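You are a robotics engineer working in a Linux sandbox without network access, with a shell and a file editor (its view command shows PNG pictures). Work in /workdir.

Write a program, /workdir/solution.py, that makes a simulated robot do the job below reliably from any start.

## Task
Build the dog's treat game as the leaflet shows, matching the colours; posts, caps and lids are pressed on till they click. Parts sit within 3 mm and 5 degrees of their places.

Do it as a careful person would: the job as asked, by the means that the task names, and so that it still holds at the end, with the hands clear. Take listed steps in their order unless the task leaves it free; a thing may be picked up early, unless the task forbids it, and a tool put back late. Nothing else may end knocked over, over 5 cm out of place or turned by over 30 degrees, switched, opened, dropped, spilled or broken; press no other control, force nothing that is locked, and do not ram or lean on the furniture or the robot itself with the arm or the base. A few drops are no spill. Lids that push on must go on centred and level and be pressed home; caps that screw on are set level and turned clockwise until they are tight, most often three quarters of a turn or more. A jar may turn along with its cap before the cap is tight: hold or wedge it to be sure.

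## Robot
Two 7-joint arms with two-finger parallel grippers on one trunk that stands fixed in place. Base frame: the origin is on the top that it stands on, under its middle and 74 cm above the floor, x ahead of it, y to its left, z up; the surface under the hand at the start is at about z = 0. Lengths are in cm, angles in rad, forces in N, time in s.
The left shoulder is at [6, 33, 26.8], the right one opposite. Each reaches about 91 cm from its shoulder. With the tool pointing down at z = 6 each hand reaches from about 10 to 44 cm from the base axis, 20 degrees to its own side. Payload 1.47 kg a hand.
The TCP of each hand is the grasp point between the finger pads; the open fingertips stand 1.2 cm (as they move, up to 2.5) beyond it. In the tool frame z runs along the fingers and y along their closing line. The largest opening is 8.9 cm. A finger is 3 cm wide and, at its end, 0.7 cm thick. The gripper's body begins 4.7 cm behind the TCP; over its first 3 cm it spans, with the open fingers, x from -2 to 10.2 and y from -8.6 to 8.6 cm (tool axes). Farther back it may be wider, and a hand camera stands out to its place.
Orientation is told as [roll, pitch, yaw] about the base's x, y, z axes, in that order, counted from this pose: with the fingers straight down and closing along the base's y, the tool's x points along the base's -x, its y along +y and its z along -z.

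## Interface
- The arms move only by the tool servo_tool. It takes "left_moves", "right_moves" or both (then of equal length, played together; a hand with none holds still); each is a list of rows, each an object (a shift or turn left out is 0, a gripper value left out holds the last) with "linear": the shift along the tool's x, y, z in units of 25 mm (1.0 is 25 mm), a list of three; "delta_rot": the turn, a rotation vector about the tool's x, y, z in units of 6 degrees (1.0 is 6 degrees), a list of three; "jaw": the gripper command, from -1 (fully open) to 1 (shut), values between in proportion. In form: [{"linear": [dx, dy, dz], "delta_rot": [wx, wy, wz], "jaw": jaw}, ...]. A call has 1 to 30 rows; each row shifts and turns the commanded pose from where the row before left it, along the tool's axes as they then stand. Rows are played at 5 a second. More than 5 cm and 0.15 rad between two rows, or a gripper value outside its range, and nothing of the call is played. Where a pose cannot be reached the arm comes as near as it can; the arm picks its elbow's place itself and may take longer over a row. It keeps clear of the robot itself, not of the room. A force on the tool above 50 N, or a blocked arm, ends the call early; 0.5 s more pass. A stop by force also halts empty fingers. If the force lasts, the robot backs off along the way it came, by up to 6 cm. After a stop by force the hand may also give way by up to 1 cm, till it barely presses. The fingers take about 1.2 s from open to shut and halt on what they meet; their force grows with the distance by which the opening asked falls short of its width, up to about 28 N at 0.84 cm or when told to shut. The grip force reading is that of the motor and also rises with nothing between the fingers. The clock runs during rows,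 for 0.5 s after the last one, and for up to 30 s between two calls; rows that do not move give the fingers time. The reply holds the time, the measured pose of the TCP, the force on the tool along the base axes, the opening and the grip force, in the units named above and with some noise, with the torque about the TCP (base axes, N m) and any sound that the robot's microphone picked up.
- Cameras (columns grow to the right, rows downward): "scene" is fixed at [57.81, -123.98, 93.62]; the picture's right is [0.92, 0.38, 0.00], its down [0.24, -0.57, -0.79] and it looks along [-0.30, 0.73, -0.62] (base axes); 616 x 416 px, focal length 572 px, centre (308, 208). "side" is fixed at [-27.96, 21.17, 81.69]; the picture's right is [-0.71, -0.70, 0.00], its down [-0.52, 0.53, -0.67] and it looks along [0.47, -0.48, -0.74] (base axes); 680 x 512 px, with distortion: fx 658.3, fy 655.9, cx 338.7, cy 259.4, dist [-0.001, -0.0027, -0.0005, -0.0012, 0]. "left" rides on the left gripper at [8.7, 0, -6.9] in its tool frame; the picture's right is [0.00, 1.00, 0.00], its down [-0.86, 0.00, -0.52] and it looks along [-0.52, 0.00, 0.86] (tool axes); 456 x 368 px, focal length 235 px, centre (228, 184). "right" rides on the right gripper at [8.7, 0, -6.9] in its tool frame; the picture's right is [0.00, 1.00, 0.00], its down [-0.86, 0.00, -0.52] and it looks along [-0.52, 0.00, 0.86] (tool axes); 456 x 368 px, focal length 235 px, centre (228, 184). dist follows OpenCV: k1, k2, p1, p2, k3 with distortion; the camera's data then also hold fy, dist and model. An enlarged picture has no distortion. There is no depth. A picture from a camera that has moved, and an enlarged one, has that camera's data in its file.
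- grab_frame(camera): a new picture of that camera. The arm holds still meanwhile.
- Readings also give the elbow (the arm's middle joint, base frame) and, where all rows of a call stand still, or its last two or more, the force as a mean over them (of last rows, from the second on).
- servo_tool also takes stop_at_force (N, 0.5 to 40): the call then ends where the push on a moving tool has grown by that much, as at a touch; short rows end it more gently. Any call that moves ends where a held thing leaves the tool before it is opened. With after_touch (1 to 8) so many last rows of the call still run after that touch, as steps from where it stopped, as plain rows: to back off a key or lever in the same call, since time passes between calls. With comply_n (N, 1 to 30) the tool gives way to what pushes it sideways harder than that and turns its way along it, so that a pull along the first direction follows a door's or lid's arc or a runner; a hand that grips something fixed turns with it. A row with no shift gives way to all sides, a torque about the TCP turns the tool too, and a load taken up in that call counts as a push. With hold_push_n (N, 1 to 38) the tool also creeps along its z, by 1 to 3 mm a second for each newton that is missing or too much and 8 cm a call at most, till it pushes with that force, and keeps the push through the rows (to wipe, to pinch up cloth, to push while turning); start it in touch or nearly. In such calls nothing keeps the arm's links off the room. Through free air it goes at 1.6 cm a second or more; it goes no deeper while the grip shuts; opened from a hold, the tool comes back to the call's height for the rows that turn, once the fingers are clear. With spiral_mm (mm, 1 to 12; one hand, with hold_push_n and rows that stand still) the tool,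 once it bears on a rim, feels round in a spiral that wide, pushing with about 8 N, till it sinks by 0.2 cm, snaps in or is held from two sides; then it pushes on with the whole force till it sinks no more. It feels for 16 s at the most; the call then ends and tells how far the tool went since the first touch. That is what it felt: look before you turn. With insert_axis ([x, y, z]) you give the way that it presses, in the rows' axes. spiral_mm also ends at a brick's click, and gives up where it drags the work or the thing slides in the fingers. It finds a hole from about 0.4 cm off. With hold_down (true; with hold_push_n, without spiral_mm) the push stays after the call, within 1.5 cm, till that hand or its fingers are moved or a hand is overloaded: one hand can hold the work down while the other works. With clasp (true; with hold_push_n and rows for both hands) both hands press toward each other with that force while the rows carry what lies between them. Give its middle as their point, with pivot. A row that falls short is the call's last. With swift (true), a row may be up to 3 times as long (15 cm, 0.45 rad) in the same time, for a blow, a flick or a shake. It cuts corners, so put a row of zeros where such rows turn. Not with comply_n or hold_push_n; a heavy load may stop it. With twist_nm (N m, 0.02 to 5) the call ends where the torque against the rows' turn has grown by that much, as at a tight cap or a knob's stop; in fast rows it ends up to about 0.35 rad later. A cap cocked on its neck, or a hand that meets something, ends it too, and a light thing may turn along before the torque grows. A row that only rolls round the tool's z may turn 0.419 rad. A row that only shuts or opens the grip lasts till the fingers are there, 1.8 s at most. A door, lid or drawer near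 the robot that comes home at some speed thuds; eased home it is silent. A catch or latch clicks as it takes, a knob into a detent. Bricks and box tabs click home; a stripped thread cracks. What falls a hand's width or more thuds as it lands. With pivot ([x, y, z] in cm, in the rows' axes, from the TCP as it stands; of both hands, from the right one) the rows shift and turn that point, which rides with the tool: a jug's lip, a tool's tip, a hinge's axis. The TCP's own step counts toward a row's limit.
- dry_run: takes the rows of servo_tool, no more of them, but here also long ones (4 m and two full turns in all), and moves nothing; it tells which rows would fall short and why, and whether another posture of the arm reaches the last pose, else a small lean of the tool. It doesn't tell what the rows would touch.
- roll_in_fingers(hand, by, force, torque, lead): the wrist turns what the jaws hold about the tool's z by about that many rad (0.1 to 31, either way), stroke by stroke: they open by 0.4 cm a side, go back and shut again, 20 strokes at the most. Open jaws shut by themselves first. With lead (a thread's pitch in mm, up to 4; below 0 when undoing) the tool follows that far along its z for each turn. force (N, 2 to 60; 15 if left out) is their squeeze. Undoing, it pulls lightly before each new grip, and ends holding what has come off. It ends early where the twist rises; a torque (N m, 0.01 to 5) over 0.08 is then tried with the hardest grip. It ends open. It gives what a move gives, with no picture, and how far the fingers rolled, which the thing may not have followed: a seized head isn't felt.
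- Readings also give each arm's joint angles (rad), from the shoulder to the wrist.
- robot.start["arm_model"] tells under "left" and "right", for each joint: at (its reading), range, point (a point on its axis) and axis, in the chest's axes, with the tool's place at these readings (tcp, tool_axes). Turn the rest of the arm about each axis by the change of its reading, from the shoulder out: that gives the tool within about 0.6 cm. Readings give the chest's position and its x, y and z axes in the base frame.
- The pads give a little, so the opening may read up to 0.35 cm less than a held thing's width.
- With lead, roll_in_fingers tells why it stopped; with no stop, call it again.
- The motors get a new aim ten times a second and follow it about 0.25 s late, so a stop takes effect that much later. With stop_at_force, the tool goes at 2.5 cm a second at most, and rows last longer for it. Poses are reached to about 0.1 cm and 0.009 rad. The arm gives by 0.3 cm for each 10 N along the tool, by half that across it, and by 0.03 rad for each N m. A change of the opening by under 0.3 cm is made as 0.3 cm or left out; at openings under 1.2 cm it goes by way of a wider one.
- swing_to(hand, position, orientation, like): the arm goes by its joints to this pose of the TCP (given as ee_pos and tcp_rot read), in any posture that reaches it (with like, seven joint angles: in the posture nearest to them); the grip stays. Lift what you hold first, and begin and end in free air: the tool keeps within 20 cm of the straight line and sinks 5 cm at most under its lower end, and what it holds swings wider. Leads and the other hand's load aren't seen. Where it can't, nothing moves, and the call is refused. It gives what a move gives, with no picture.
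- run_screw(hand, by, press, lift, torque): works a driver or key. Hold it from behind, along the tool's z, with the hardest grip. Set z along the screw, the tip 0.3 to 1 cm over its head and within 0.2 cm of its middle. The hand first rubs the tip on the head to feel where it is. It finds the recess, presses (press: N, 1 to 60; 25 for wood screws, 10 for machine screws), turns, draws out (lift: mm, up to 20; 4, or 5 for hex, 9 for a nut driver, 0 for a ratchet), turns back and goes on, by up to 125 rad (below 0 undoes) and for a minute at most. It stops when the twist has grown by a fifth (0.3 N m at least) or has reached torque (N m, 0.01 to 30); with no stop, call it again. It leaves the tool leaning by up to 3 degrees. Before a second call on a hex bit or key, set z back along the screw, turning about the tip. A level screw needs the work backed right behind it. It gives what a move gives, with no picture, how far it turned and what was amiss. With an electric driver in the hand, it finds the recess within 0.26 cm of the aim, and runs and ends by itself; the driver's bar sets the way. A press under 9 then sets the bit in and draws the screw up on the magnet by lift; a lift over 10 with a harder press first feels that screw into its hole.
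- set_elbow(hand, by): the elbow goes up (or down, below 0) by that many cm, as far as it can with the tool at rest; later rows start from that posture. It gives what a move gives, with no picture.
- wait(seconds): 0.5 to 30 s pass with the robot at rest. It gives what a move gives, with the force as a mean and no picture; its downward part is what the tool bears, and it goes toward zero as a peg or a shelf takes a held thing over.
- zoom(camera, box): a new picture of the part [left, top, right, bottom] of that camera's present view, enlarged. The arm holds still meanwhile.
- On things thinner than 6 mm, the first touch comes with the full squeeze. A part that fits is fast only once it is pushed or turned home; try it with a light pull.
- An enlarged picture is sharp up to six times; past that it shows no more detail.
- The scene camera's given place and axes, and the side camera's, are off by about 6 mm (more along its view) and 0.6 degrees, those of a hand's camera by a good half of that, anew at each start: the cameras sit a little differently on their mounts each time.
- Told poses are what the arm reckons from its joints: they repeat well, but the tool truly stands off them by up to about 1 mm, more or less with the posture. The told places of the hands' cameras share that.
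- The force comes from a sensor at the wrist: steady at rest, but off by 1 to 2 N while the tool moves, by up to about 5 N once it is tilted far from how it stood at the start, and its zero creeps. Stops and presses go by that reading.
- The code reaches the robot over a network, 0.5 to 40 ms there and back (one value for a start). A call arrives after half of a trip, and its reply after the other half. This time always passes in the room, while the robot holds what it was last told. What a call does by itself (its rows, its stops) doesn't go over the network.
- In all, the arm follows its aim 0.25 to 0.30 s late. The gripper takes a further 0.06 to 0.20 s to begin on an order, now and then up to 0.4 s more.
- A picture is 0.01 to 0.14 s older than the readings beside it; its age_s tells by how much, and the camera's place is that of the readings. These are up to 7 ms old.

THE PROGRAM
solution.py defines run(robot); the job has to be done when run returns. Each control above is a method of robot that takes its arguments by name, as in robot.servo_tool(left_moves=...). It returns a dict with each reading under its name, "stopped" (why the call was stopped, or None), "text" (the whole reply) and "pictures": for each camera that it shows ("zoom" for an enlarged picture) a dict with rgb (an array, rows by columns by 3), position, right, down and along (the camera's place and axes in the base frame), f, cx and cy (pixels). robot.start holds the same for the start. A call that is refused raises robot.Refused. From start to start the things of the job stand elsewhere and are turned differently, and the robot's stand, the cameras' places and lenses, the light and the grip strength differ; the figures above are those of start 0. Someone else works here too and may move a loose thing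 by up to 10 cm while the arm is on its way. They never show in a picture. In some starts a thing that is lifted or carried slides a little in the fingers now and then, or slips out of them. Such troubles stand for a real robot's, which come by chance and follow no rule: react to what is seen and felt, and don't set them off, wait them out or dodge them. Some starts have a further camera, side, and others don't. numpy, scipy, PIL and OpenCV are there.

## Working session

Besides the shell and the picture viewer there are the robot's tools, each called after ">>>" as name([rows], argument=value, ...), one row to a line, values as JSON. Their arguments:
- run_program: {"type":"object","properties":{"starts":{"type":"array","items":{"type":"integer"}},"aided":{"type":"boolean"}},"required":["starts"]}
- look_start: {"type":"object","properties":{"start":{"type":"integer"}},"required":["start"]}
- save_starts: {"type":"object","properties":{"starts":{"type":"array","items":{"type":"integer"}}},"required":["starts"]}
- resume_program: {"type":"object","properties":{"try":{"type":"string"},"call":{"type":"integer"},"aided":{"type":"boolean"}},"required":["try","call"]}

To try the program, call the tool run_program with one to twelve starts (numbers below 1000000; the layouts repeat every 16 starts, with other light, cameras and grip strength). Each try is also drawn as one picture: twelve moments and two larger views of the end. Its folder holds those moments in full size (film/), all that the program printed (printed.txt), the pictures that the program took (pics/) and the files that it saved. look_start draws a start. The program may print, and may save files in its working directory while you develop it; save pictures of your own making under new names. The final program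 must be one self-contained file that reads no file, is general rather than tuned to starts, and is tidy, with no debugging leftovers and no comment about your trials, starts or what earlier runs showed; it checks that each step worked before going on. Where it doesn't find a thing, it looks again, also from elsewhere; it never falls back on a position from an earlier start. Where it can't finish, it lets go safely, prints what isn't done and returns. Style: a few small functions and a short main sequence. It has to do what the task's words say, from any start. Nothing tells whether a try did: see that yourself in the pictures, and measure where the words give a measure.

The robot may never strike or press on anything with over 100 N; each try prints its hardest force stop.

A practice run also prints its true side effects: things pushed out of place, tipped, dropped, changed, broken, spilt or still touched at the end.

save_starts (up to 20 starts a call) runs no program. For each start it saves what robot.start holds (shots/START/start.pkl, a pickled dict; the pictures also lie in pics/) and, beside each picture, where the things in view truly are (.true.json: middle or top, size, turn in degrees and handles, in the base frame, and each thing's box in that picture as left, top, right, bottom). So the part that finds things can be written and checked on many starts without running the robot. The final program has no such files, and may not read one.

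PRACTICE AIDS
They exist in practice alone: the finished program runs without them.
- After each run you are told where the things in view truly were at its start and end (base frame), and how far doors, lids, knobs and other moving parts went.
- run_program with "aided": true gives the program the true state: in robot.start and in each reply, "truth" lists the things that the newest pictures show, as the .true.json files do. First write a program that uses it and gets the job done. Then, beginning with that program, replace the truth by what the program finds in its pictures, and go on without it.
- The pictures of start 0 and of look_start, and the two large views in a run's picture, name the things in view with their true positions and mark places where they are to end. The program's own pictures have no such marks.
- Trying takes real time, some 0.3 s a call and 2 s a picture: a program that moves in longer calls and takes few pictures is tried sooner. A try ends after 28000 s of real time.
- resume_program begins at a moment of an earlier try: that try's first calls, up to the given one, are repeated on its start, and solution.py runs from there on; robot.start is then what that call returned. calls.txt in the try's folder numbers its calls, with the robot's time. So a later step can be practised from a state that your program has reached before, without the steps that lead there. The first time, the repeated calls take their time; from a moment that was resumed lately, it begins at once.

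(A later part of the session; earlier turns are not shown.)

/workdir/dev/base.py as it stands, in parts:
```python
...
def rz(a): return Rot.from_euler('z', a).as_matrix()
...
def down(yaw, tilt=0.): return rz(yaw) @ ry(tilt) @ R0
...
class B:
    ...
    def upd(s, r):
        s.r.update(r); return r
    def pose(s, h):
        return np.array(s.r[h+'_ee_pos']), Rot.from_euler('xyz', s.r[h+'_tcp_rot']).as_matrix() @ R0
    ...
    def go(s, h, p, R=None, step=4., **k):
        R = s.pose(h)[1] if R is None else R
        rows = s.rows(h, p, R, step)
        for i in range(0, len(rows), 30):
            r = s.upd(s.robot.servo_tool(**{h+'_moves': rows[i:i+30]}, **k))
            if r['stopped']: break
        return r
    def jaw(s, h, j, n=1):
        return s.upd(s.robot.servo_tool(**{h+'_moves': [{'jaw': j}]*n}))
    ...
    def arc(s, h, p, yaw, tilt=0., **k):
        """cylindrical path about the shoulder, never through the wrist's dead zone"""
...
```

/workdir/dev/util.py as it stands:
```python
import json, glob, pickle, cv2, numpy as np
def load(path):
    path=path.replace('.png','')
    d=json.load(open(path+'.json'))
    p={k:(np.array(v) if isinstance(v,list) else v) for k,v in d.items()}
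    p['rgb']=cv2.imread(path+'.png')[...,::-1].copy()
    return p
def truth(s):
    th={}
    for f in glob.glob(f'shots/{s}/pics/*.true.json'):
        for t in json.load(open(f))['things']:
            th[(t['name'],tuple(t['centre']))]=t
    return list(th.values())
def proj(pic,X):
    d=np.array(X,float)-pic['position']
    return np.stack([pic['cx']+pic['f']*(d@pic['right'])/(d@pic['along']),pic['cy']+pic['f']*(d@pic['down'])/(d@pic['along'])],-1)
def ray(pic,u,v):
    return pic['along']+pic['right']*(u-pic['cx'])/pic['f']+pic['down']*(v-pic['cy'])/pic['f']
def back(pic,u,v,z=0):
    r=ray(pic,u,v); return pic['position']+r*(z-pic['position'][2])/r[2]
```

View /workdir/dev/a.png

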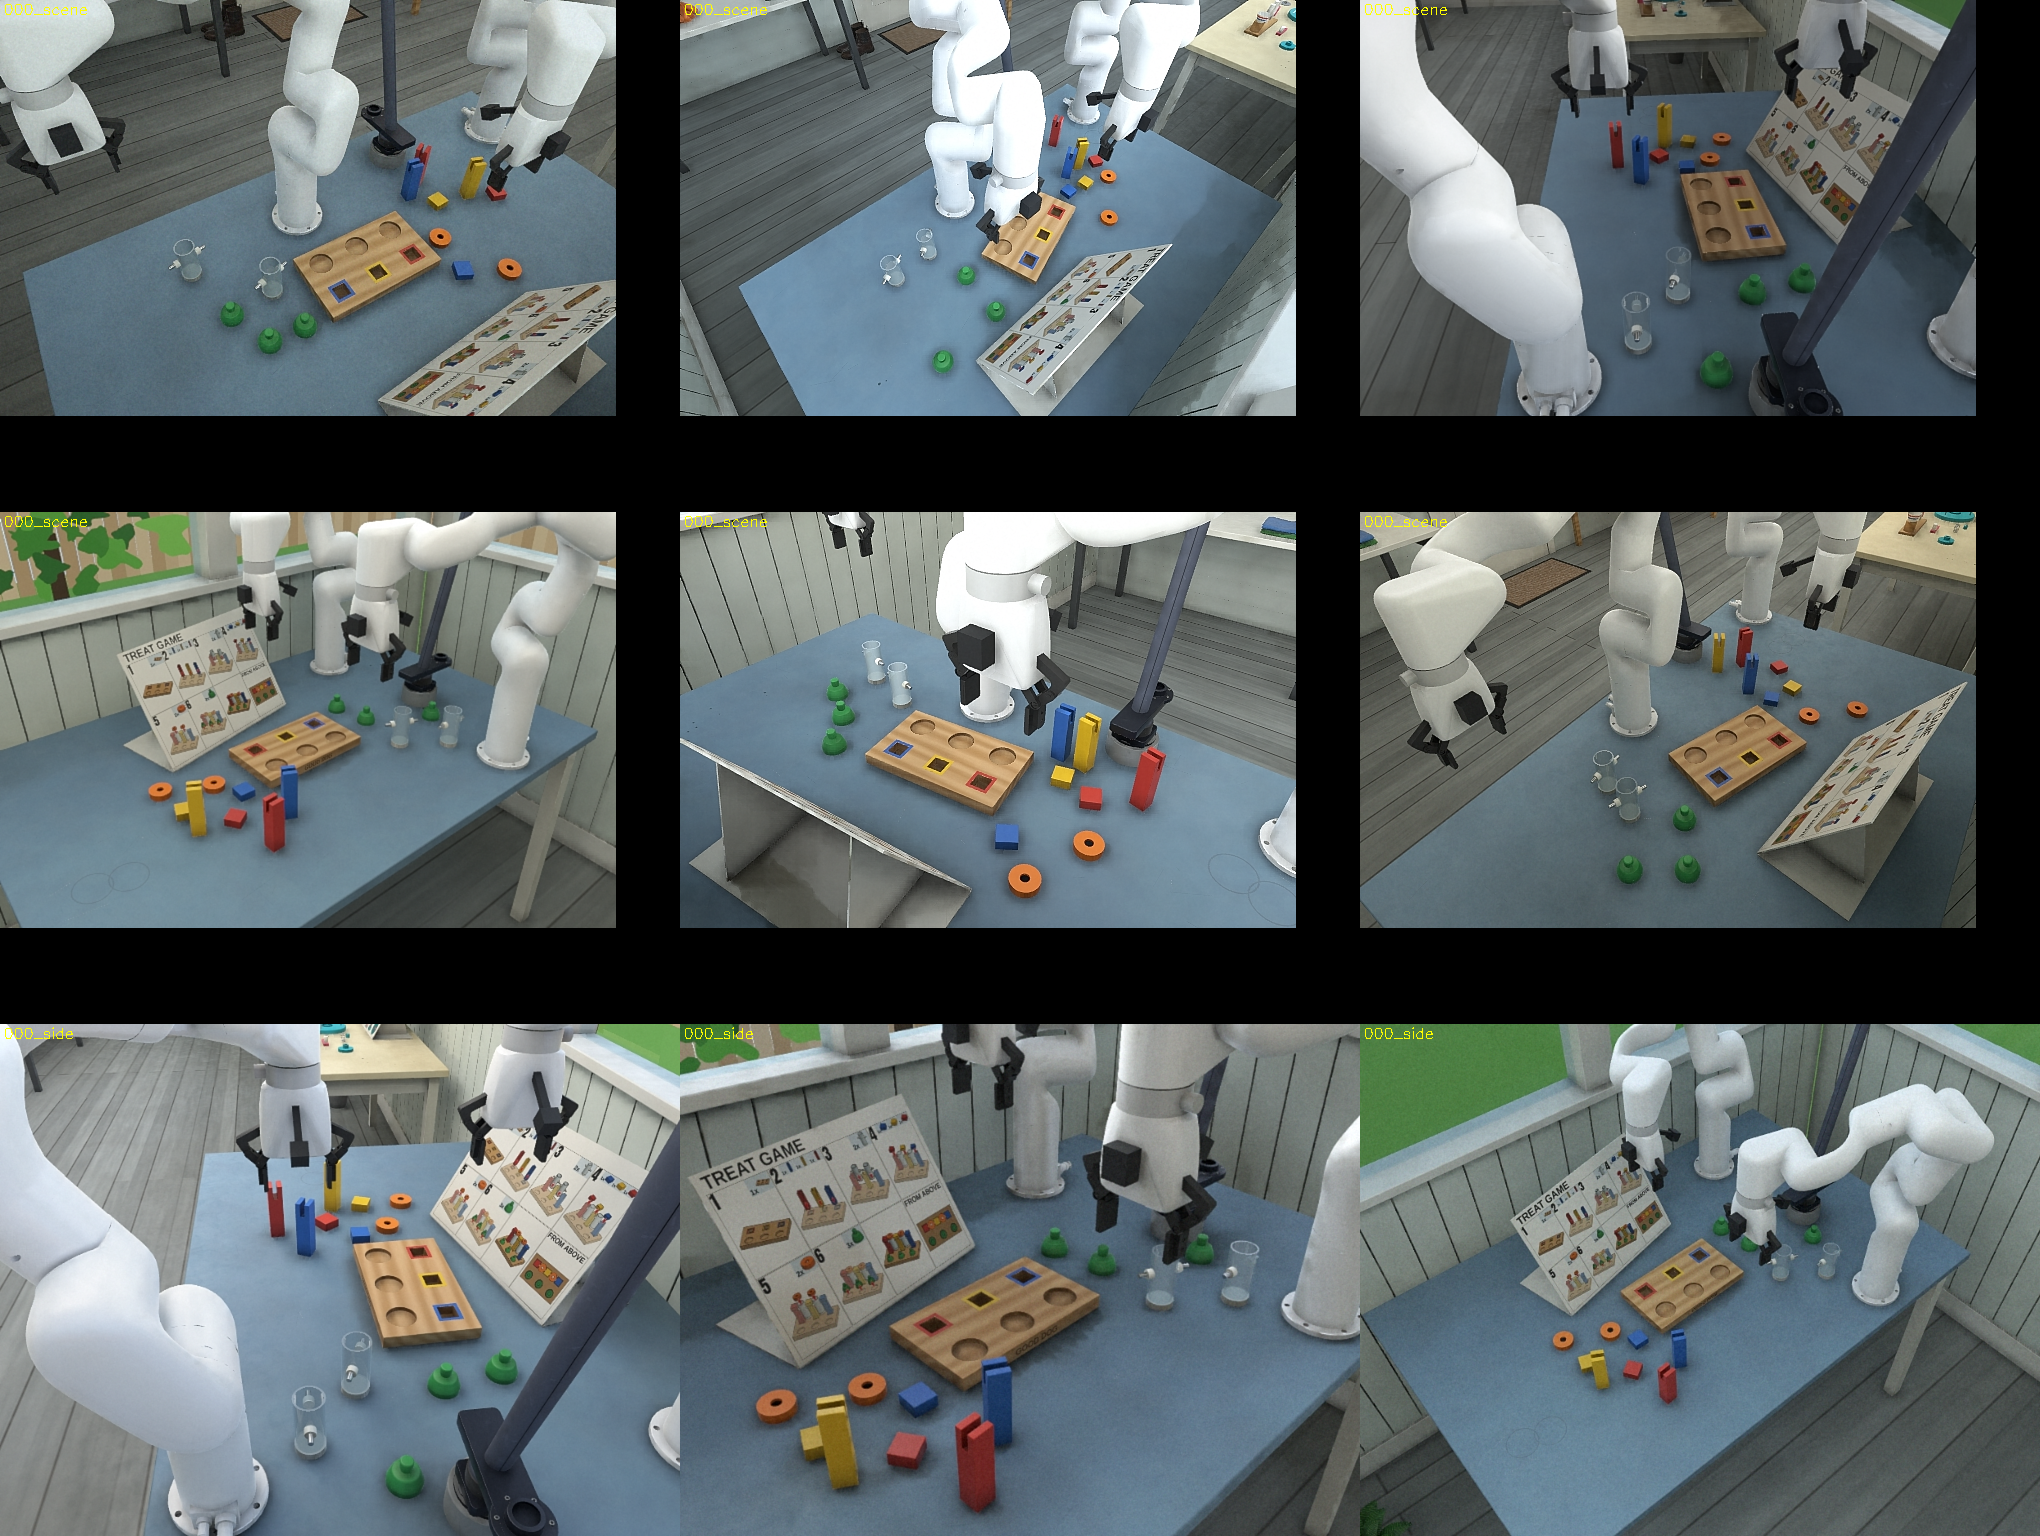

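```bash
cd /workdir; cat > dev/vis0.py <<'E'
import numpy as np, cv2
from scipy.optimize import least_squares
from scipy.spatial.transform import Rotation as Rot
def frame(p=(0,0,0), yaw=0., tilt=0.):
    T=np.eye(4); T[:3,:3]=Rot.from_euler('yz',[tilt,yaw]).as_matrix(); T[:3,3]=p; return T
def twist(v):
    T=np.eye(4); T[:3,:3]=Rot.from_rotvec(v[3:]).as_matrix(); T[:3,3]=v[:3]; return T
def moved(T,X): return X@T[:3,:3].T+T[:3,3]
HUES={'red':(1,13,0.42,1.1),'orange':(23,11,0.55,1.1),'wood':(33,11,0.2,0.72),'yellow':(48,9,0.52,1.1),'green':(135,35,0.3,1.1),'blue':(218,16,0.49,1.1)}
class View:
    def __init__(s,pic,fix=np.eye(4)):
        A=np.array([pic['right'],pic['down'],pic['along']]).T
        s.told=np.eye(4); s.told[:3,:3]=Rot.from_matrix(A).as_matrix(); s.told[:3,3]=pic['position']
        s.T=s.told@fix; s.f=pic['f']; s.c=np.array([pic['cx'],pic['cy']])-0.5
        s.rgb=cv2.GaussianBlur(pic['rgb'].astype(np.float32),(0,0),0.7); s.maps={}
    def project(s,X,T=None):
        T=s.T if T is None else T
        q=(X-T[:3,3])@T[:3,:3]; return q[...,:2]/np.maximum(q[...,2:],1)*s.f+s.c
    def map(s,colour):
        if colour not in s.maps:
            if colour=='pale': m=np.log(s.rgb.min(2)+10)/0.3
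            elif colour=='rgb': m=s.rgb
            else:
                h,sat,v=cv2.split(cv2.cvtColor(s.rgb/255,cv2.COLOR_RGB2HSV))
                h0,dh,s0,s1=HUES[colour]
                m=np.minimum.reduce([(dh-abs((h-h0+180)%360-180))/5,(sat-s0)/0.1,(s1-sat)/0.1,(v-0.13)/0.06])
                m=np.clip(m+0.5,0,1)
            s.maps[colour]=m.astype(np.float32)
        return s.maps[colour]
    def sample(s,colour,uv):
        return cv2.remap(s.map(colour),uv.astype(np.float32),None,cv2.INTER_LINEAR,borderMode=cv2.BORDER_REPLICATE)
    def holds(s,uv,m=2):
        return (uv>m).all(-1)&(uv<np.array(s.rgb.shape[1::-1])-1-m).all(-1)
def box(x0,x1,y0,y1,z0,z1): return np.array([[x,y,z] for x in(x0,x1) for y in(y0,y1) for z in(z0,z1)],float)
def lathe(*rings,n=48):
    a=np.arange(n)*2*np.pi/n
    return np.vstack([np.c_[r*np.cos(a),r*np.sin(a),np.full(n,z)] for r,z in rings])
def outline(model,T,view,step=0.3):
    out=[]; hulls=[]
    for V,colour,sign in model:
        uv=view.project(moved(T,V)); idx=cv2.convexHull(uv.astype(np.float32),returnPoints=False)[:,0]
        hulls.append((idx,uv[idx]))
    for k,(V,colour,sign) in enumerate(model):
        idx,uv=hulls[k]; P=V[np.r_[idx,idx[0]]]; U=np.r_[uv,uv[:1]]
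        L=np.r_[0,np.cumsum(np.linalg.norm(np.diff(P,axis=0),axis=1))]
        t=np.arange(step/2,L[-1],step); i=np.searchsorted(L,t)-1
        X=P[i]+(P[i+1]-P[i])*((t-L[i])/(L[i+1]-L[i]))[:,None]
        d=U[i+1]-U[i]; n=np.c_[d[:,1],-d[:,0]]/np.linalg.norm(d,axis=1)[:,None]
        u=view.project(moved(T,X)); keep=view.holds(u)
        for j,(V2,c2,s2) in enumerate(model):
            if j!=k and c2==colour!='pale' and s2>0 and sign>0:
                h=hulls[j][1]; e=np.roll(h,-1,0)-h; m=np.c_[e[:,1],-e[:,0]]/(np.linalg.norm(e,axis=1)[:,None]+1e-9)
                keep&=(((u+2*n)[:,None]-h)*m).sum(2).max(1)>0
        if keep.any(): out.append((X[keep],n[keep]*sign,colour,k))
    return out
def edges(view,u,n,colour,reach):
    t=np.arange(-reach-3,reach+3.01,0.5)
    uv=u[:,None]+n[:,None]*t[:,None]
    m=view.sample(colour,uv); w=3
    resp=np.clip(m[:,:-2*w]-m[:,2*w:],0,None)
    tt=t[w:-w]
    k=np.argmax(np.minimum(resp,1)*(1-0.5*(tt/(reach+2))**2)+0.01*resp,1); r=np.arange(len(u))
    good=resp[r,k]>(0.2 if colour=='pale' else 0.45)
    c=view.sample('rgb',uv); g=np.linalg.norm(c[:,2:]-c[:,:-2],axis=2)**3; tg=t[1:-1]
    s=tt[k]
    for _ in range(2):
        ww=g*(abs(tg-s[:,None])<=1.6); s=(ww*tg).sum(1)/(ww.sum(1)+1e-9)
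    return u+n*s[:,None], good
def refine(views,build,x0,prior,reaches=(0.6,0.3,0.15,0.08),verbose=False):
    """build(x)->(model,T,fix)"""
    x=np.array(x0,float)
    for reach in reaches:
        model,T,fix=build(x); obs=[]
        for v in views:
            if fix is not None: v.T=v.told@fix
            for X,n,colour,k in outline(model,T,v):
                W=moved(T,X); sc=v.f/np.linalg.norm(W.mean(0)-v.T[:3,3])
                e,good=edges(v,v.project(W),n,colour,max(2,round(reach*sc)))
                # keep as weights of piece's vertices so that sizes can be fitted as well
                V=model[k][0]; obs.append((v,k,X[good],V,n[good],e[good],sc))
        def res(x):
            model,T,fix=build(x); out=[]
            for v,k,X,V,n,e,sc in obs:
                V2=model[k][0]
                if V2 is not V and not np.array_equal(V,V2):
                    A=np.linalg.lstsq(np.c_[V-V.mean(0),np.ones(len(V))],V2-V,rcond=None)[0]; X=X+np.c_[X-V.mean(0),np.ones(len(X))]@A
                out.append(((v.project(moved(T,X),None if fix is None else v.told@fix)-e)*n).sum(1)/sc)
            return np.r_[np.concatenate(out)/0.02,(x-x0)/prior]
        r=least_squares(res,x,loss='cauchy',f_scale=max(1,reach/0.08),x_scale='jac'); x=r.x
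    rr=r.fun[:-len(x)]*0.02
    if verbose: print('n',len(rr),'median|r| mm',np.median(abs(rr))*10,'mean',np.mean(np.clip(rr,-.05,.05))*10)
    return x,rr,obs
def draw(view,model,T,sc=2):
    im=cv2.resize(np.clip(view.rgb,0,255).astype(np.uint8)[...,::-1],None,fx=sc,fy=sc,interpolation=cv2.INTER_CUBIC).copy()
    for X,n,c,k in outline(model,T,view,0.15):
        for u in view.project(moved(T,X)): cv2.circle(im,tuple(np.round((u+0.5)*sc-0.5).astype(int)),0,(255,0,255),-1)
    return im
E
cat > dev/m1.py <<'E'
from util import *
from vis0 import *
np.set_printoptions(precision=4,suppress=True,linewidth=200)
D='runs/004_start0/pics/'
fs=sorted(glob.glob(D+'*zoom.png'))[:6]; ws=sorted(glob.glob(D+'*right.png'))[1:7]
def board(d):
    sp,ys,fo,fi,yw,rw,L,W,spw=d
    m=[]
    for c,x in (('red',-sp),('yellow',0),('blue',sp)):
        m.append((box(x-fo,x+fo,ys-fo,ys+fo,2.7,2.7),c,1)); m.append((box(x-fi,x+fi,ys-fi,ys+fi,2.7,2.7),c,-1))
    m.append((box(-L,L,-W,W,0,2.7),'wood',1))
    return m
d0=np.array([9.2,4,2.25,1.58,-4,2.7,14.5,8.5,9.2])
for name,files in (('zoom',fs),('wide',ws),('both',fs+ws)):
    views=[View(load(f)) for f in files]
    def build(x): return board(x[9:]),frame([x[0],x[1],0],x[2]),twist(x[3:9])
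    x0=np.r_[27.2,-27,np.radians(-91),np.zeros(6),d0]
    x,rr,obs=refine(views,build,x0,np.r_[1,1,.1,.4,.4,.4,.01,.01,.01,np.full(9,1.)],reaches=(1,0.6,0.3,0.15,0.08),verbose=True)
    print(name,x[:2],np.degrees(x[2]),x[3:6],np.degrees(x[6:9]),x[9:])
    m,T,fix=build(x)
    for v in views:
        v.T=v.told@fix
        y,rr,_=refine([v],lambda y:(m,frame([y[0],y[1],0],y[2]),None),x[:3],np.array([1,1,.1]),reaches=(.2,.1))
        print('   ',(y-x[:3])*[10,10,57.3],np.median(abs(rr))*10)
np.save('dev/fix0.npy',fix)
cv2.imwrite('dev/a.png',np.hstack([draw(views[3],m,T),draw(views[7],m,T)]))
E
python3 dev/m1.py
```

```text
n 1471 median|r| mm 0.1005811769330493 mean 0.004079544107318067
zoom [ 27.2707 -27.0155] -91.52146086358394 [-0.2095  0.0352 -0.2841] [ 0.2877 -0.4007  0.5327] [ 9.5941  3.977   2.1946  1.5645 -4.      2.7    14.5182  8.4497  9.2   ]
    [ 0.009  -0.0711  0.0942] 0.06507906763835847
    [ 0.1609  0.1483 -0.1115] 0.11424861451286311
    [ 0.1013 -0.1496  0.1087] 0.08239064584054574
    [-0.0038  0.0148  0.0069] 0.07189219598230318
    [-0.1823  0.0569 -0.0091] 0.11151878518765024
    [-0.0732 -0.1792 -0.0902] 0.0974489274213563
n 3153 median|r| mm 0.17160254054919524 mean 0.015122601357904067
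wide [ 27.2525 -26.7669] -94.39760904603608 [ 0.2354 -0.0219 -0.3581] [ 0.1264 -1.8712  3.0252] [ 9.6239  3.994   2.1919  1.5411 -4.      2.7    14.4952  8.4839  9.2   ]
    [0.1213 0.1426 0.0642] 0.14936228988463068
    [ 0.1171  0.0469 -0.075 ] 0.18243715970185953
    [ 0.1174 -0.1136  0.0818] 0.17052216457122255
    [-0.0261  0.1205  0.0062] 0.0963625004658277
    [-0.1047 -0.0047 -0.003 ] 0.16040234045532978
    [-0.1539 -0.1965 -0.1342] 0.12237522100497775
n 4618 median|r| mm 0.1677413642947148 mean 0.010691646608368244
both [ 27.2491 -26.8332] -93.62335944239547 [ 0.1112 -0.0148 -0.3533] [ 0.1501 -1.4696  2.3599] [ 9.62    3.9961  2.1961  1.555  -4.      2.7    14.4907  8.4818  9.2   ]
    [-0.0159  0.0434  0.0632] 0.06672106152623909
    [ 0.0659  0.1018 -0.1758] 0.1684166500999544
    [ 0.1605 -0.2307  0.1098] 0.08574870487077217
    [0.0822 0.0438 0.0006] 0.08779491603918693
    [-0.1923  0.0929 -0.064 ] 0.1727046286373945
    [-0.0534 -0.2703 -0.1053] 0.09002777601649722
    [0.1397 0.1127 0.0761] 0.14192739972386997
    [ 0.1368  0.0716 -0.0707] 0.18284766389236085
    [ 0.0759 -0.0972  0.0941] 0.1794360661611197
    [-0.0677  0.1474  0.0053] 0.10333925950778616
    [-0.1162  0.0132 -0.0033] 0.14956340478003277
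    [-0.1259 -0.2034 -0.137 ] 0.12666961579951067
```

View /workdir/dev/a.png

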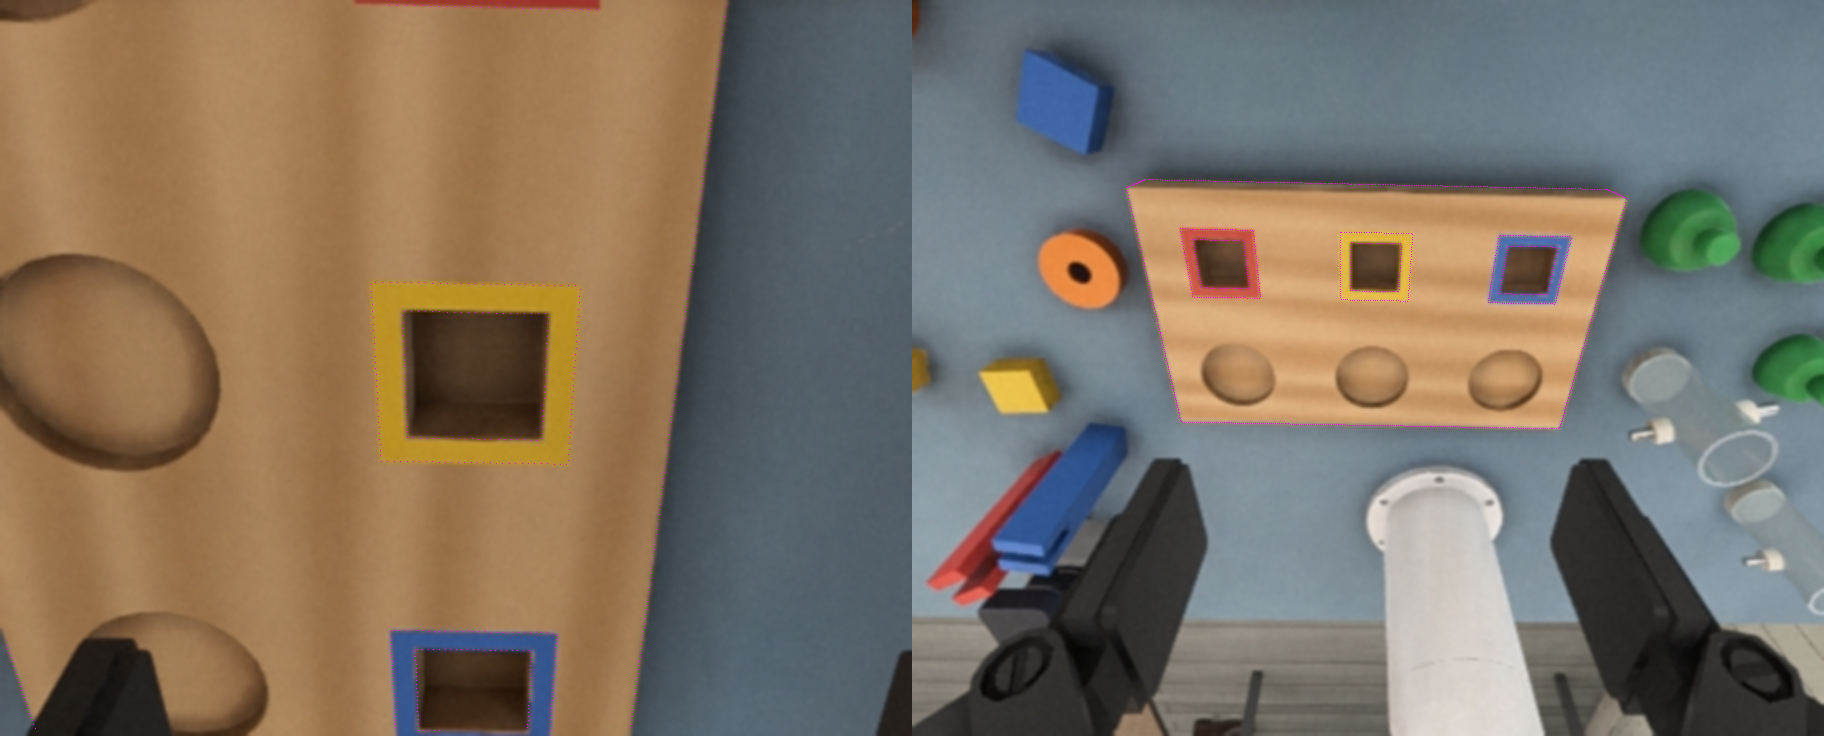

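```bash
cd /workdir; cat > dev/m2.py <<'E'
from util import *
from vis0 import *
np.set_printoptions(precision=3,suppress=True,linewidth=200)
D='runs/004_start0/pics/'
Z=sorted(glob.glob(D+'*zoom.png')); Wd=sorted(glob.glob(D+'*right.png'))[1:]
def board():
    sp,ys,fo,fi,L,W=9.6,4,2.2,1.56,14.5,8.5
    m=[]
    for c,x in (('red',-sp),('yellow',0),('blue',sp)):
        m.append((box(x-fo,x+fo,ys-fo,ys+fo,2.7,2.7),c,1)); m.append((box(x-fi,x+fi,ys-fi,ys+fi,2.7,2.7),c,-1))
    m.append((box(-L,L,-W,W,0,2.7),'wood',1))
    return m
B=board()
views=[View(load(f)) for f in Z[:6]+Wd[:6]+[Wd[6],Wd[7],Wd[8],Wd[14],Wd[15],Wd[16]]]
def build(x): return B,frame([x[0],x[1],x[9]],x[2]),twist(x[3:9])
x0=np.r_[27.2,-27,np.radians(-91),np.zeros(7)]
x,rr,obs=refine(views,build,x0,np.r_[1,1,.1,.4,.4,.4,.01,.01,.01,.01],reaches=(1,0.6,0.3,0.15,0.08),verbose=True)
print(x[:2],np.degrees(x[2]),x[3:6],np.degrees(x[6:9]),x[9:])
m,T,fix=build(x); TB=T
for v in views:
    v.T=v.told@fix
    y,rr,_=refine([v],lambda y:(m,frame([y[0],y[1],0],y[2]),None),x[:3],np.array([1,1,.1]),reaches=(.2,.1))
    print('   ',(y-x[:3])*[10,10,57.3],np.median(abs(rr))*10)
np.save('dev/fix0.npy',fix)
ims=[]
def meas(name,files,model,p,yaw,d0):
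    vs=[View(load(f),fix) for f in files]
    def build(x): return model(x[3:]),frame([x[0],x[1],0],x[2]),None
    x,rr,_=refine(vs,build,np.r_[p,np.radians(yaw),d0],np.r_[1,1,.1,np.full(len(d0),.5)],reaches=(.4,.3,.15,.08,.05),verbose=True)
    print(name,x[:2],np.degrees(x[2]),x[3:])
    m,T,_=build(x); ims.append(draw(vs[-1],m,T,1.5)); 
    for v in vs:
        y,rr,_=refine([v],lambda y:(m,frame([y[0],y[1],0],y[2]),None),x[:3],np.array([1,1,.1]),reaches=(.2,.1))
        print('   ',(y-x[:3])*[10,10,57.3],np.median(abs(rr))*10)
    return vs,m,T
meas('cup',Z[6:10],lambda d:[(lathe((d[0],0),(d[0],0.7),(d[1],d[2])),'green',1),(lathe((d[3],3),(d[3],4.4),(d[3]-.2,4.6)),'green',1)],[23,-58.8],0,[2.5,1.7,3,.85])
def axle(r,x0,x1,z): return lathe((r,x0),(r,x1))[:,[2,0,1]]+[0,0,z]
vs,m,T=meas('tube',Z[10:14],lambda d:[(lathe((d[0],10)),'pale',1),(lathe((d[1],10)),'pale',-1),(axle(d[2],2.2,d[3],d[4]),'pale',1),(axle(d[2],-2.2,-d[3],d[4]),'pale',1),(axle(d[5],3.2,4.5,d[4]),'pale',1),(axle(d[5],-3.2,-4.5,d[4]),'pale',1)],[8.7,-62],-79,[2.2,1.95,.75,3.2,6.8,.35])
ims.append(draw(vs[1],m,T,1.5))
meas('lid',Z[14:18],lambda d:[(lathe((d[0],0),(d[0],d[1])),'orange',1),(lathe((d[2],1.5)),'orange',-1)],[45.2,-.3],0,[2.5,1.5,.8])
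meas('cap',Z[18:22],lambda d:[(box(-d[0],d[0],-d[0],d[0],0,d[1]),'red',1)],[26.6,15.2],-108,[1.9,2])
vs,m,T=meas('post',Z[22:26],lambda d:[(box(-d[0],d[0],-d[0],d[0],0,d[1]),'yellow',1),(box(-d[0],d[0],d[2],d[0],d[1],d[3]),'yellow',1),(box(-d[0],d[0],-d[0],-d[2],d[1],d[3]),'yellow',1)],[22.6,8.8],-110,[1.5,9.5,.45,12])
# slot bottom from the front face; wells
v=vs[0]
def hit(v,uv,T,axis,val):
    Ti=np.linalg.inv(T)@v.T; d=Ti[:3,:3]@np.r_[(np.array(uv)-v.c)/v.f,1]; return Ti[:3,3]+d*(val-Ti[axis,3])/d[axis]
print('slot',[hit(v,u,T,0,s*1.5) for s in (1,-1) for u in ((225,927-736),(255,927-736))])
v=vs[3];print('slot',[hit(v,u,T,0,s*1.5) for s in (1,-1) for u in ((1589-1368,957-736),(1618-1368,957-736))])
v=views[4]
print('well',[hit(v,u,TB,2,2.7) for u in ((187,690-368),(286,690-368),(237,653-368),(237,726-368))], hit(v,(237,717-368),TB,1,-6.7))
v=views[7]
print('well',[hit(v,np.array(u)/2,TB,2,2.7) for u in ((1201-912,374),(1275-912,377),(1468-912,382),(1542-912,378))])
v=views[0]; print('socket floor',hit(v,(235,205),TB,0,1.56),hit(v,(235,205),TB,0,-1.56))
cv2.imwrite('dev/a.png',np.vstack([np.hstack(ims[:3]),np.hstack(ims[3:])]))
E
python3 dev/m2.py
```

```text
n 5921 median|r| mm 0.23094671877591366 mean 0.07455788271282462
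[ 27.237 -27.087] -90.68885695503756 [-0.353  0.021 -0.358] [ 0.215  0.059 -0.143] [0.001]
    [-0.052  0.039  0.048] 0.07938924396687014
    [ 0.224  0.149 -0.181] 0.18034591003119296
    [ 0.164 -0.198  0.123] 0.060531905332349666
    [ 0.002 -0.008  0.026] 0.09419156145114384
    [-0.115  0.131 -0.069] 0.20821922123326347
    [-0.034 -0.062 -0.125] 0.07778789222549315
    [ 0.163 -0.05   0.071] 0.14236514647579201
    [ 0.268  0.116 -0.076] 0.2504601286491068
    [0.2   0.05  0.106] 0.16364119769436059
    [-0.097  0.15   0.004] 0.17154142192231156
    [-0.116 -0.034 -0.011] 0.2318933692279833
    [-0.063 -0.131 -0.136] 0.12787471472588555
    [-0.813  1.885 -0.011] 0.3648734388124744
    [-3.118  3.169  0.173] 0.1474255330657012
    [ 1.513  5.153 -0.579] 0.5278532055993076
    [-0.14  -3.307  0.211] 0.5036625244836811
    [-0.189 -0.399 -0.032] 0.39312872182973035
    [-1.64  -1.361  0.219] 0.1807855131077479
n 273 median|r| mm 0.3517681441007262 mean 0.0008781738598082036
cup [ 23.042 -58.823] 2.5995865654274875 [2.528 1.71  3.108 0.95 ]
    [-0.835  0.809 -4.124] 0.1370361626129594
    [-0.905 -0.079 -2.478] 0.14542899555080063
    [ 0.2   -0.403 -2.518] 0.15370333906055722
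    [ 0.058  0.149 -1.192] 0.10384993121337335
n 587 median|r| mm 0.3526068919321377 mean -0.027580411916179794
tube [  8.71  -61.988] -78.97421782788149 [2.216 1.921 0.799 3.087 6.553 0.157]
    [-0.124  0.141 -0.277] 0.07297897488888822
    [-1.094 -0.23   0.617] 0.1696928085601771
    [ 0.236 -0.665  0.163] 0.11789890997165245
    [ 0.332  0.08  -0.07 ] 0.11917810522751003
n 291 median|r| mm 0.3010207266231455 mean 0.030696817837199446
lid [45.149 -0.279] 4.031558141824955 [2.502 1.686 0.744]
    [-0.408 -0.028  0.714] 0.1462806257873152
    [-0.063 -0.159 -3.883] 0.12784303206521613
    [ 0.663 -0.196 -4.741] 0.12993031448728615
    [  0.425   0.91  -14.197] 0.18230621372677128
n 254 median|r| mm 0.16629515339133483 mean 0.026848430723392824
cap [26.538 15.227] -107.21631291903988 [1.878 2.053]
    [-0.172 -0.152 -0.251] 0.15367787782869738
    [ 0.357 -0.193 -0.32 ] 0.16349145883589558
    [ 0.193  0.16  -0.264] 0.14463508430715974
    [-0.145 -0.019 -0.23 ] 0.11364152017557001
n 480 median|r| mm 0.15143949865390982 mean 0.002534244957817029
post [22.578  8.789] -108.98749212595092 [ 1.486  9.732  0.509 12.029]
    [-0.186  0.018 -0.945] 0.08850434834873563
    [ 0.127 -0.349 -1.246] 0.06376675520372563
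    [ 0.259  0.125 -0.845] 0.07263851341434313
    [-1.523  0.05  -0.014] 0.19095296591355174
slot [array([ 1.5  , -0.538,  3.313]), array([1.5  , 0.801, 3.338]), array([-1.5  , -0.441,  9.378]), array([-1.5  ,  0.51 ,  9.396])]
slot [array([ 1.5  , -0.672,  6.302]), array([1.5  , 0.513, 6.317]), array([-1.5  , -0.567,  9.341]), array([-1.5  ,  0.338,  9.353])]
well [array([-2.615, -4.175,  2.7  ]), array([ 2.63 , -4.123,  2.7  ]), array([-0.005, -1.635,  2.7  ]), array([ 0.078, -6.867,  2.7  ])] [ 0.082 -6.7    2.195]
well [array([-12.207,  -4.17 ,   2.7  ]), array([-6.925, -4.31 ,  2.7  ]), array([ 6.989, -4.439,  2.7  ]), array([12.254, -3.983,  2.7  ])]
socket floor [1.56  4.305 9.892] [-1.56   3.805  0.598]
```

View /workdir/dev/a.png

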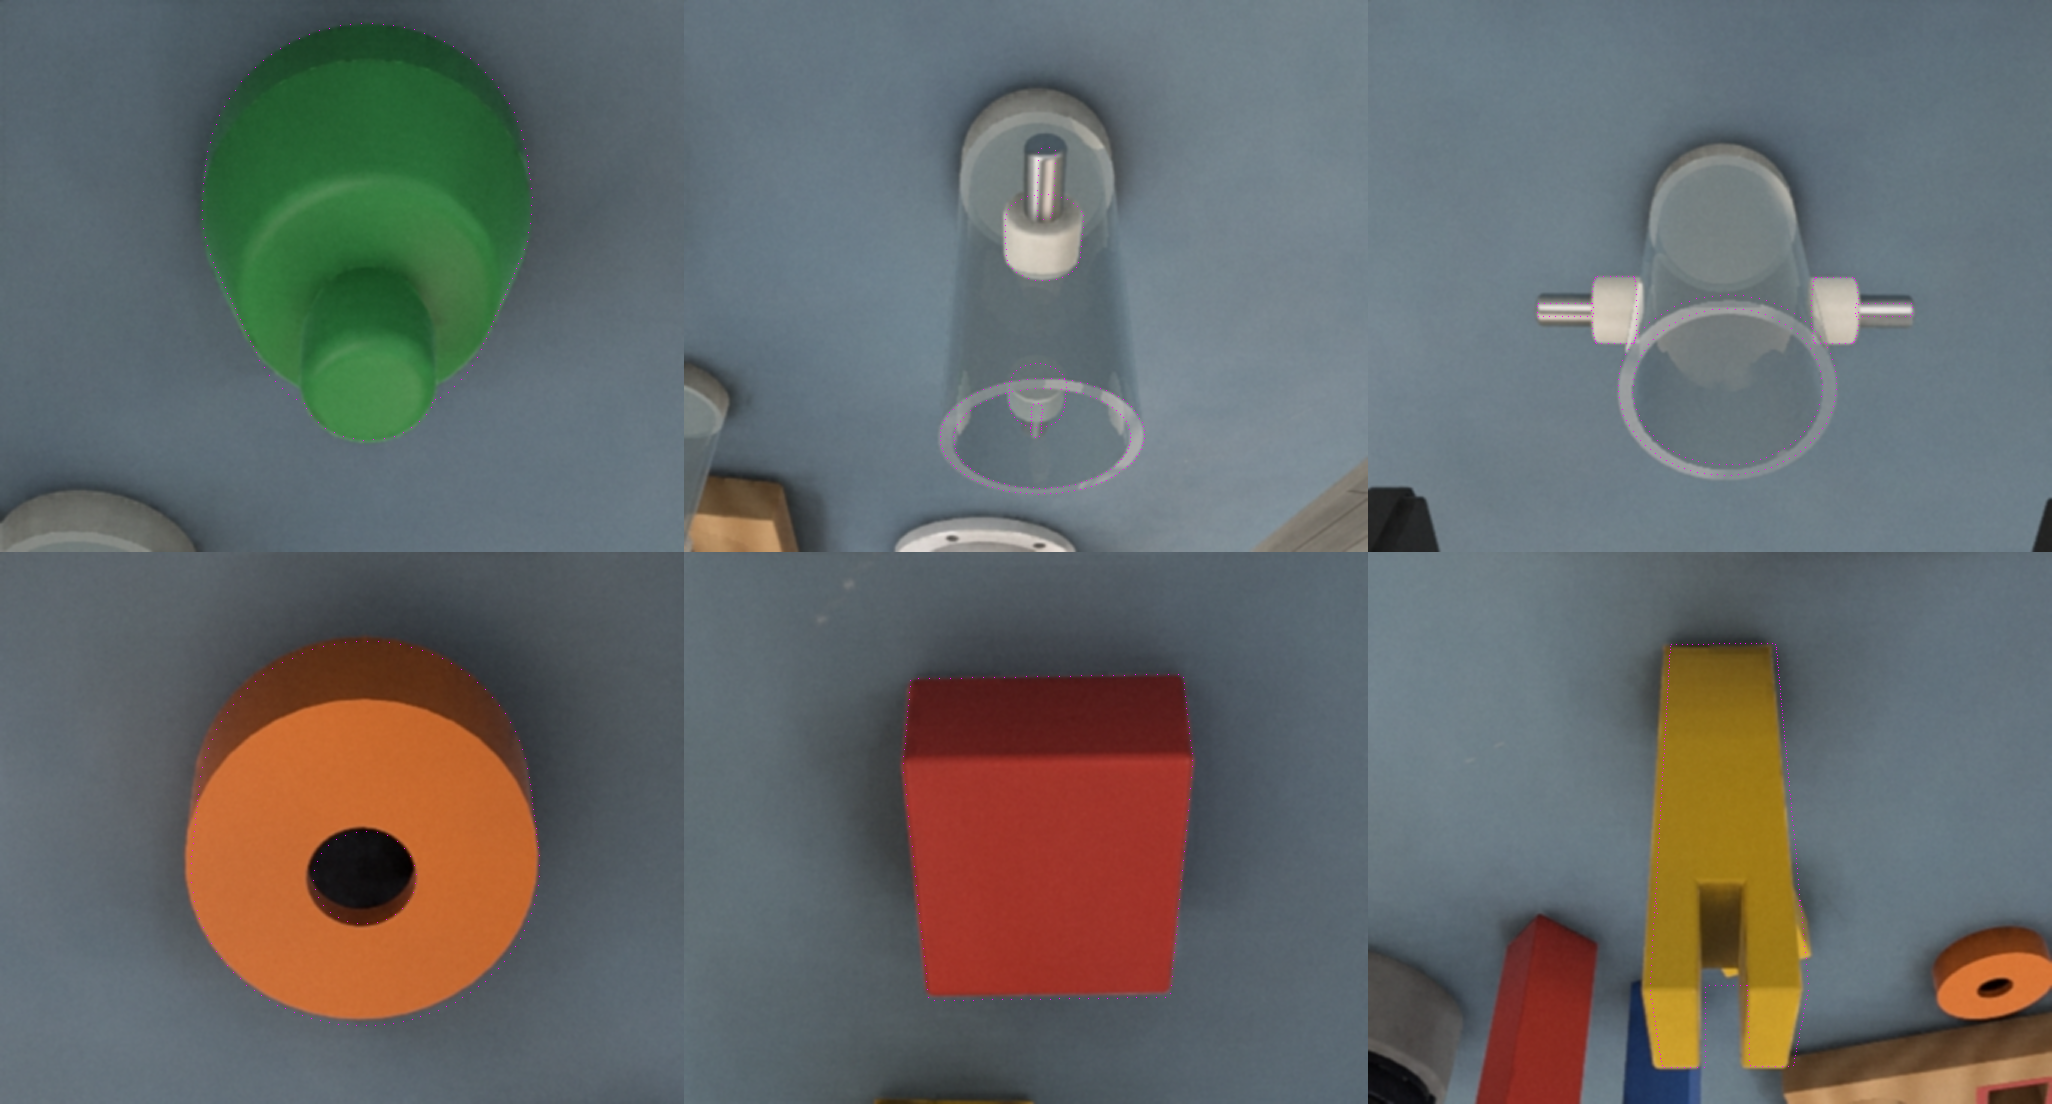

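```bash
cd /workdir; cat > dev/e3.py <<'E'
def short(r,h='right'):
    extra=[l for l in r['text'].split('\n') if not l.startswith(('left','right','chest','time_s'))]
    return f"t={r['time_s']} p={r[h+'_ee_pos']} F={r[h+'_force']} M={r[h+'_moment']} gap={r[h+'_finger_gap']} g={r[h+'_grasp_force']} stop={r['stopped']} {extra}"
def jawv(gap): return 1-2*gap/8.89
def run(robot):
    b = B(robot); h='right'
    T = {}
    for t in robot.start['truth']: T.setdefault(t['name'],[]).append(t)
    b.go('left', [46,-5,32]); b.arc('left', [40,38,35], np.pi/2)
    b.go(h,[7,-73,30])
    c=np.array([27.24,-27.06]); by=np.radians(-90.7)
    def bp(x,y,z): return np.r_[c+rz(by)[:2,:2]@[x,y],z]
    def tell(name):
        r=robot.grab_frame(camera='scene')
        print('   TRUTH',[(t['name'],t['centre'],t['yaw'],t['tilt'],t['foot_top_z']) for t in r['truth'] if t['name'] in (name,'treat game board')])
    def pick(t,yaw,z,gap):
        p=np.array(t['centre'])
        b.jaw(h,jawv(gap)); b.arc(h,[p[0],p[1],29],yaw); b.go(h,[p[0],p[1],z+5],down(yaw)); b.go(h,[p[0],p[1],z],down(yaw),step=1); r=b.go(h,[p[0],p[1],z],down(yaw))
        r=b.jaw(h,1); print('grip',t['name'],short(r)); r=b.go(h,[p[0],p[1],29]); print('lift',short(r))
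    def over(p,yaw):
        b.arc(h,[p[0],p[1],29],yaw); b.go(h,p,down(yaw),step=2); r=b.go(h,p,down(yaw)); print('over',short(r)); robot.grab_frame(camera=h)
    def lower(d,f):
        p=b.pose(h)[0]; r=b.go(h,p-[0,0,d],step=0.2,stop_at_force=f); print('lower',short(r))
    def push(f,**k):
        r=b.upd(robot.servo_tool(right_moves=[{}]*10,hold_push_n=f,**k)); print('push',f,k,short(r))
    def leave(gap,name):
        r=b.jaw(h,jawv(gap)); print('open',short(r)); p=b.pose(h)[0]; b.go(h,p+[0,0,6],step=1.5); robot.grab_frame(camera=h); b.go(h,[p[0],p[1],29]); tell(name)
    for name,x,off in (('yellow post',0,0),('blue post',9.6,0.1),('red post',-9.6,0.2)):
        t=T[name][0]; pick(t,np.radians(t['yaw']),11.5,5)
        over(bp(x+off,4,11.5+2.7+1),by)
        lower(3.2,6); 
        if name=='yellow post':
            lower(2,15); lower(2,25); lower(2,38)
        else: push(30,spiral_mm=4)
        leave(5,name)
    for t,x in zip(T['treat tube'],(-4.8,4.8)):
        pick(t,np.radians(t['yaw'])+np.pi,10,6.5)
        over(bp(x,4,10+12.7-6.1+1),by+np.pi); lower(4.5,4); leave(6.5,'treat tube')
    for name,x,off in (('yellow post cap',0,0),('blue post cap',9.6,0.1),('red post cap',-9.6,0.2)):
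        t=T[name][0]; pick(t,np.radians(t['yaw']),2.65,6)
        over(bp(x+off,4,2.65+12.7+1),by)
        lower(3.2,6); 
        if name=='yellow post cap':
            lower(2,15); lower(2,25); lower(2,38)
        else: push(30,spiral_mm=4)
        leave(6,name)
    for t,x in zip(T['orange lid'],(-4.8,4.8)):
        pick(t,by,2.5,7)
        over(bp(x,4,2.5+14.05+1),by)
        lower(3.2,6); 
        if x<0:
            lower(2,15); lower(2,25); lower(2,38)
        else: push(30,spiral_mm=4)
        leave(7,'orange lid')
    for t,x in zip(T['green cup'],(-9.6,0,9.6)):
        pick(t,np.pi,5.8,4)
        over(bp(x,-4.2,5.8+2.7+1),by+np.pi); lower(2,4); leave(4,'green cup')
E
cat dev/base.py dev/e3.py > solution.py
```

```text
(no output)
```

>>> run_program(starts=[0], aided=true)

```text
start 0: the program ran to its end; ended at 440 s after 239 calls; force stops 5, the hardest at 65 N; side effects: none; picture: runs/006_start0/film.png
truly, at the start (base frame, cm): treat game board middle [27.2, -27.0, 1.4], turned -91.0 degrees; green cup middle [33.1, -47.0, 2.3], turned 82.0 degrees; green cup middle [32.3, -54.8, 2.3], turned 71.0 degrees; green cup middle [23.0, -58.8, 2.3], turned 129.0 degrees; treat tube middle [22.1, -48.7, 5.0], turned -74.0 degrees; treat tube middle [8.7, -62.0, 5.0], turned -79.0 degrees; red post middle [11.9, 0.7, 6.0], turned -62.0 degrees; red post cap middle [26.6, 15.2, 1.0], turned -108.0 degrees; yellow post middle [22.6, 8.8, 6.0], turned -110.0 degrees; yellow post cap middle [21.0, 0.0, 1.0], turned -88.0 degrees; blue post middle [15.1, -4.7, 6.0], turned -101.0 degrees; blue post cap middle [40.0, -9.6, 1.0], turned -117.0 degrees; orange lid middle [30.3, -7.6, 0.8], turned 99.0 degrees; orange lid middle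 [45.2, -0.3, 0.8], turned 118.0 degrees; leaflet middle [61.7, -22.0, 13.3], turned -88.0 degrees
truly, at the end (base frame, cm): treat game board middle [27.2, -28.6, 1.4], turned -93.0 degrees; green cup middle [35.7, -51.9, 2.3], turned 68.0 degrees; green cup middle [23.1, -26.4, 5.0], turned -29.0 degrees; green cup middle [23.0, -36.7, 5.0], turned 38.0 degrees; treat tube middle [24.6, -18.7, 4.9], turned -158.0 degrees; treat tube middle [33.3, -0.2, 2.2], turned -132.0 degrees; red post middle [32.1, -23.8, 9.0], turned 85.0 degrees; red post cap middle [31.6, -18.2, 4.2], turned -134.0 degrees; yellow post middle [31.2, -28.8, 6.9], turned -93.0 degrees; yellow post cap middle [31.2, -30.2, 12.7], turned -93.0 degrees; blue post middle [30.9, -35.3, 6.7], turned -93.0 degrees; blue post cap middle [43.7, -15.0, 1.0], turned -118.0 degrees; orange lid middle [31.8, -25.2, 5.1], turned 105.0 degrees; orange lid middle [30.9, -34.0, 11.4], turned 129.0 degrees
1.87 g=28.0 stop=None ['stops so far: 5, the hardest at 65 N']
lower t=410.3 p=[23.07, -27.05, 8.48] F=[0.0, -0.3, 0.1] M=[0.05, -0.03, -0.01] gap=1.87 g=28.2 stop=stopped in row 8 (right hand): the force on the tool changed by as much as was asked; the commanded pose now lies on the row's line, as far along as the tool got ['stops so far: 5, the hardest at 65 N', "stopped in row 8 (right hand): the force on the tool changed by as much as was asked; the commanded pose now lies on the row's line, as far along as the tool got"]
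open t=411.6 p=[22.99, -27.04, 8.43] F=[-2.6, -0.3, -0.6] M=[0.07, -0.1, -0.03] gap=3.92 g=0.0 stop=None ['stops so far: 5, the hardest at 65 N']
   TRUTH [('treat game board', [27.2, -28.6, 1.4], -93.0, 0, [0.0, 2.7]), ('green cup', [35.7, -51.9, 2.3], 68.0, 0, [0.0, 4.6]), ('green cup', [23.1, -26.4, 5.0], -29.0, 0, [2.7, 7.3]), ('green cup', [23.0, -58.8, 2.3], 129.0, 0, [0.0, 4.6])]
arc right [ 23.  -58.8  29. ] 3.14 err [ 0.04 -0.01 -0.04] [1.1, -1.775, -0.614, 2.217, -1.051, 2.431, 0.311] [-4.68, -60.69, 25.1] None
grip green cup t=424.2 p=[22.95, -58.79, 5.81] F=[-0.1, 0.0, -0.2] M=[0.02, -0.01, -0.01] gap=1.87 g=27.4 stop=None ['stops so far: 5, the hardest at 65 N']
lift t=426.8 p=[23.15, -58.9, 28.88] F=[-0.2, -0.1, -0.4] M=[0.04, -0.04, -0.01] gap=1.87 g=28.0 stop=None ['stops so far: 5, the hardest at 65 N']
arc right [ 22.9 -36.6  29. ] 1.56 err [ 0.06 -0.    0.1 ] [0.312, -1.173, -0.267, 2.623, -0.248, 1.681, 1.765] [-17.4, -42.0, 42.79] None
over t=434.3 p=[22.96, -36.59, 9.54] F=[0.1, -0.1, -0.4] M=[0.03, 0.02, 0.0] gap=1.87 g=28.1 stop=None ['stops so far: 5, the hardest at 65 N']
lower t=436.4 p=[22.99, -36.67, 8.46] F=[0.2, -0.1, 0.1] M=[0.05, 0.0, 0.0] gap=1.87 g=27.9 stop=stopped in row 8 (right hand): the force on the tool changed by as much as was asked; the commanded pose now lies on the row's line, as far along as the tool got ['stops so far: 5, the hardest at 65 N', "stopped in row 8 (right hand): the force on the tool changed by as much as was asked; the commanded pose now lies on the row's line, as far along as the tool got"]
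open t=437.6 p=[22.99, -36.67, 8.46] F=[-0.1, -0.1, -0.2] M=[0.03, -0.02, 0.0] gap=3.96 g=0.1 stop=None ['stops so far: 5, the hardest at 65 N']
   TRUTH [('treat game board', [27.2, -28.6, 1.4], -93.0, 0, [0.0, 2.7]), ('green cup', [35.7, -51.9, 2.3], 68.0, 0, [0.0, 4.6]), ('green cup', [23.1, -26.4, 5.0], -29.0, 0, [2.7, 7.3]), ('green cup', [23.0, -36.7, 5.0], 38.0, 0, [2.7, 7.3])]
```

```bash
cd /workdir; grep -v '^arc' runs/005_start0/printed.txt | cut -c1-420
```

```text
grep: runs/005_start0/printed.txt: No such file or directory
```

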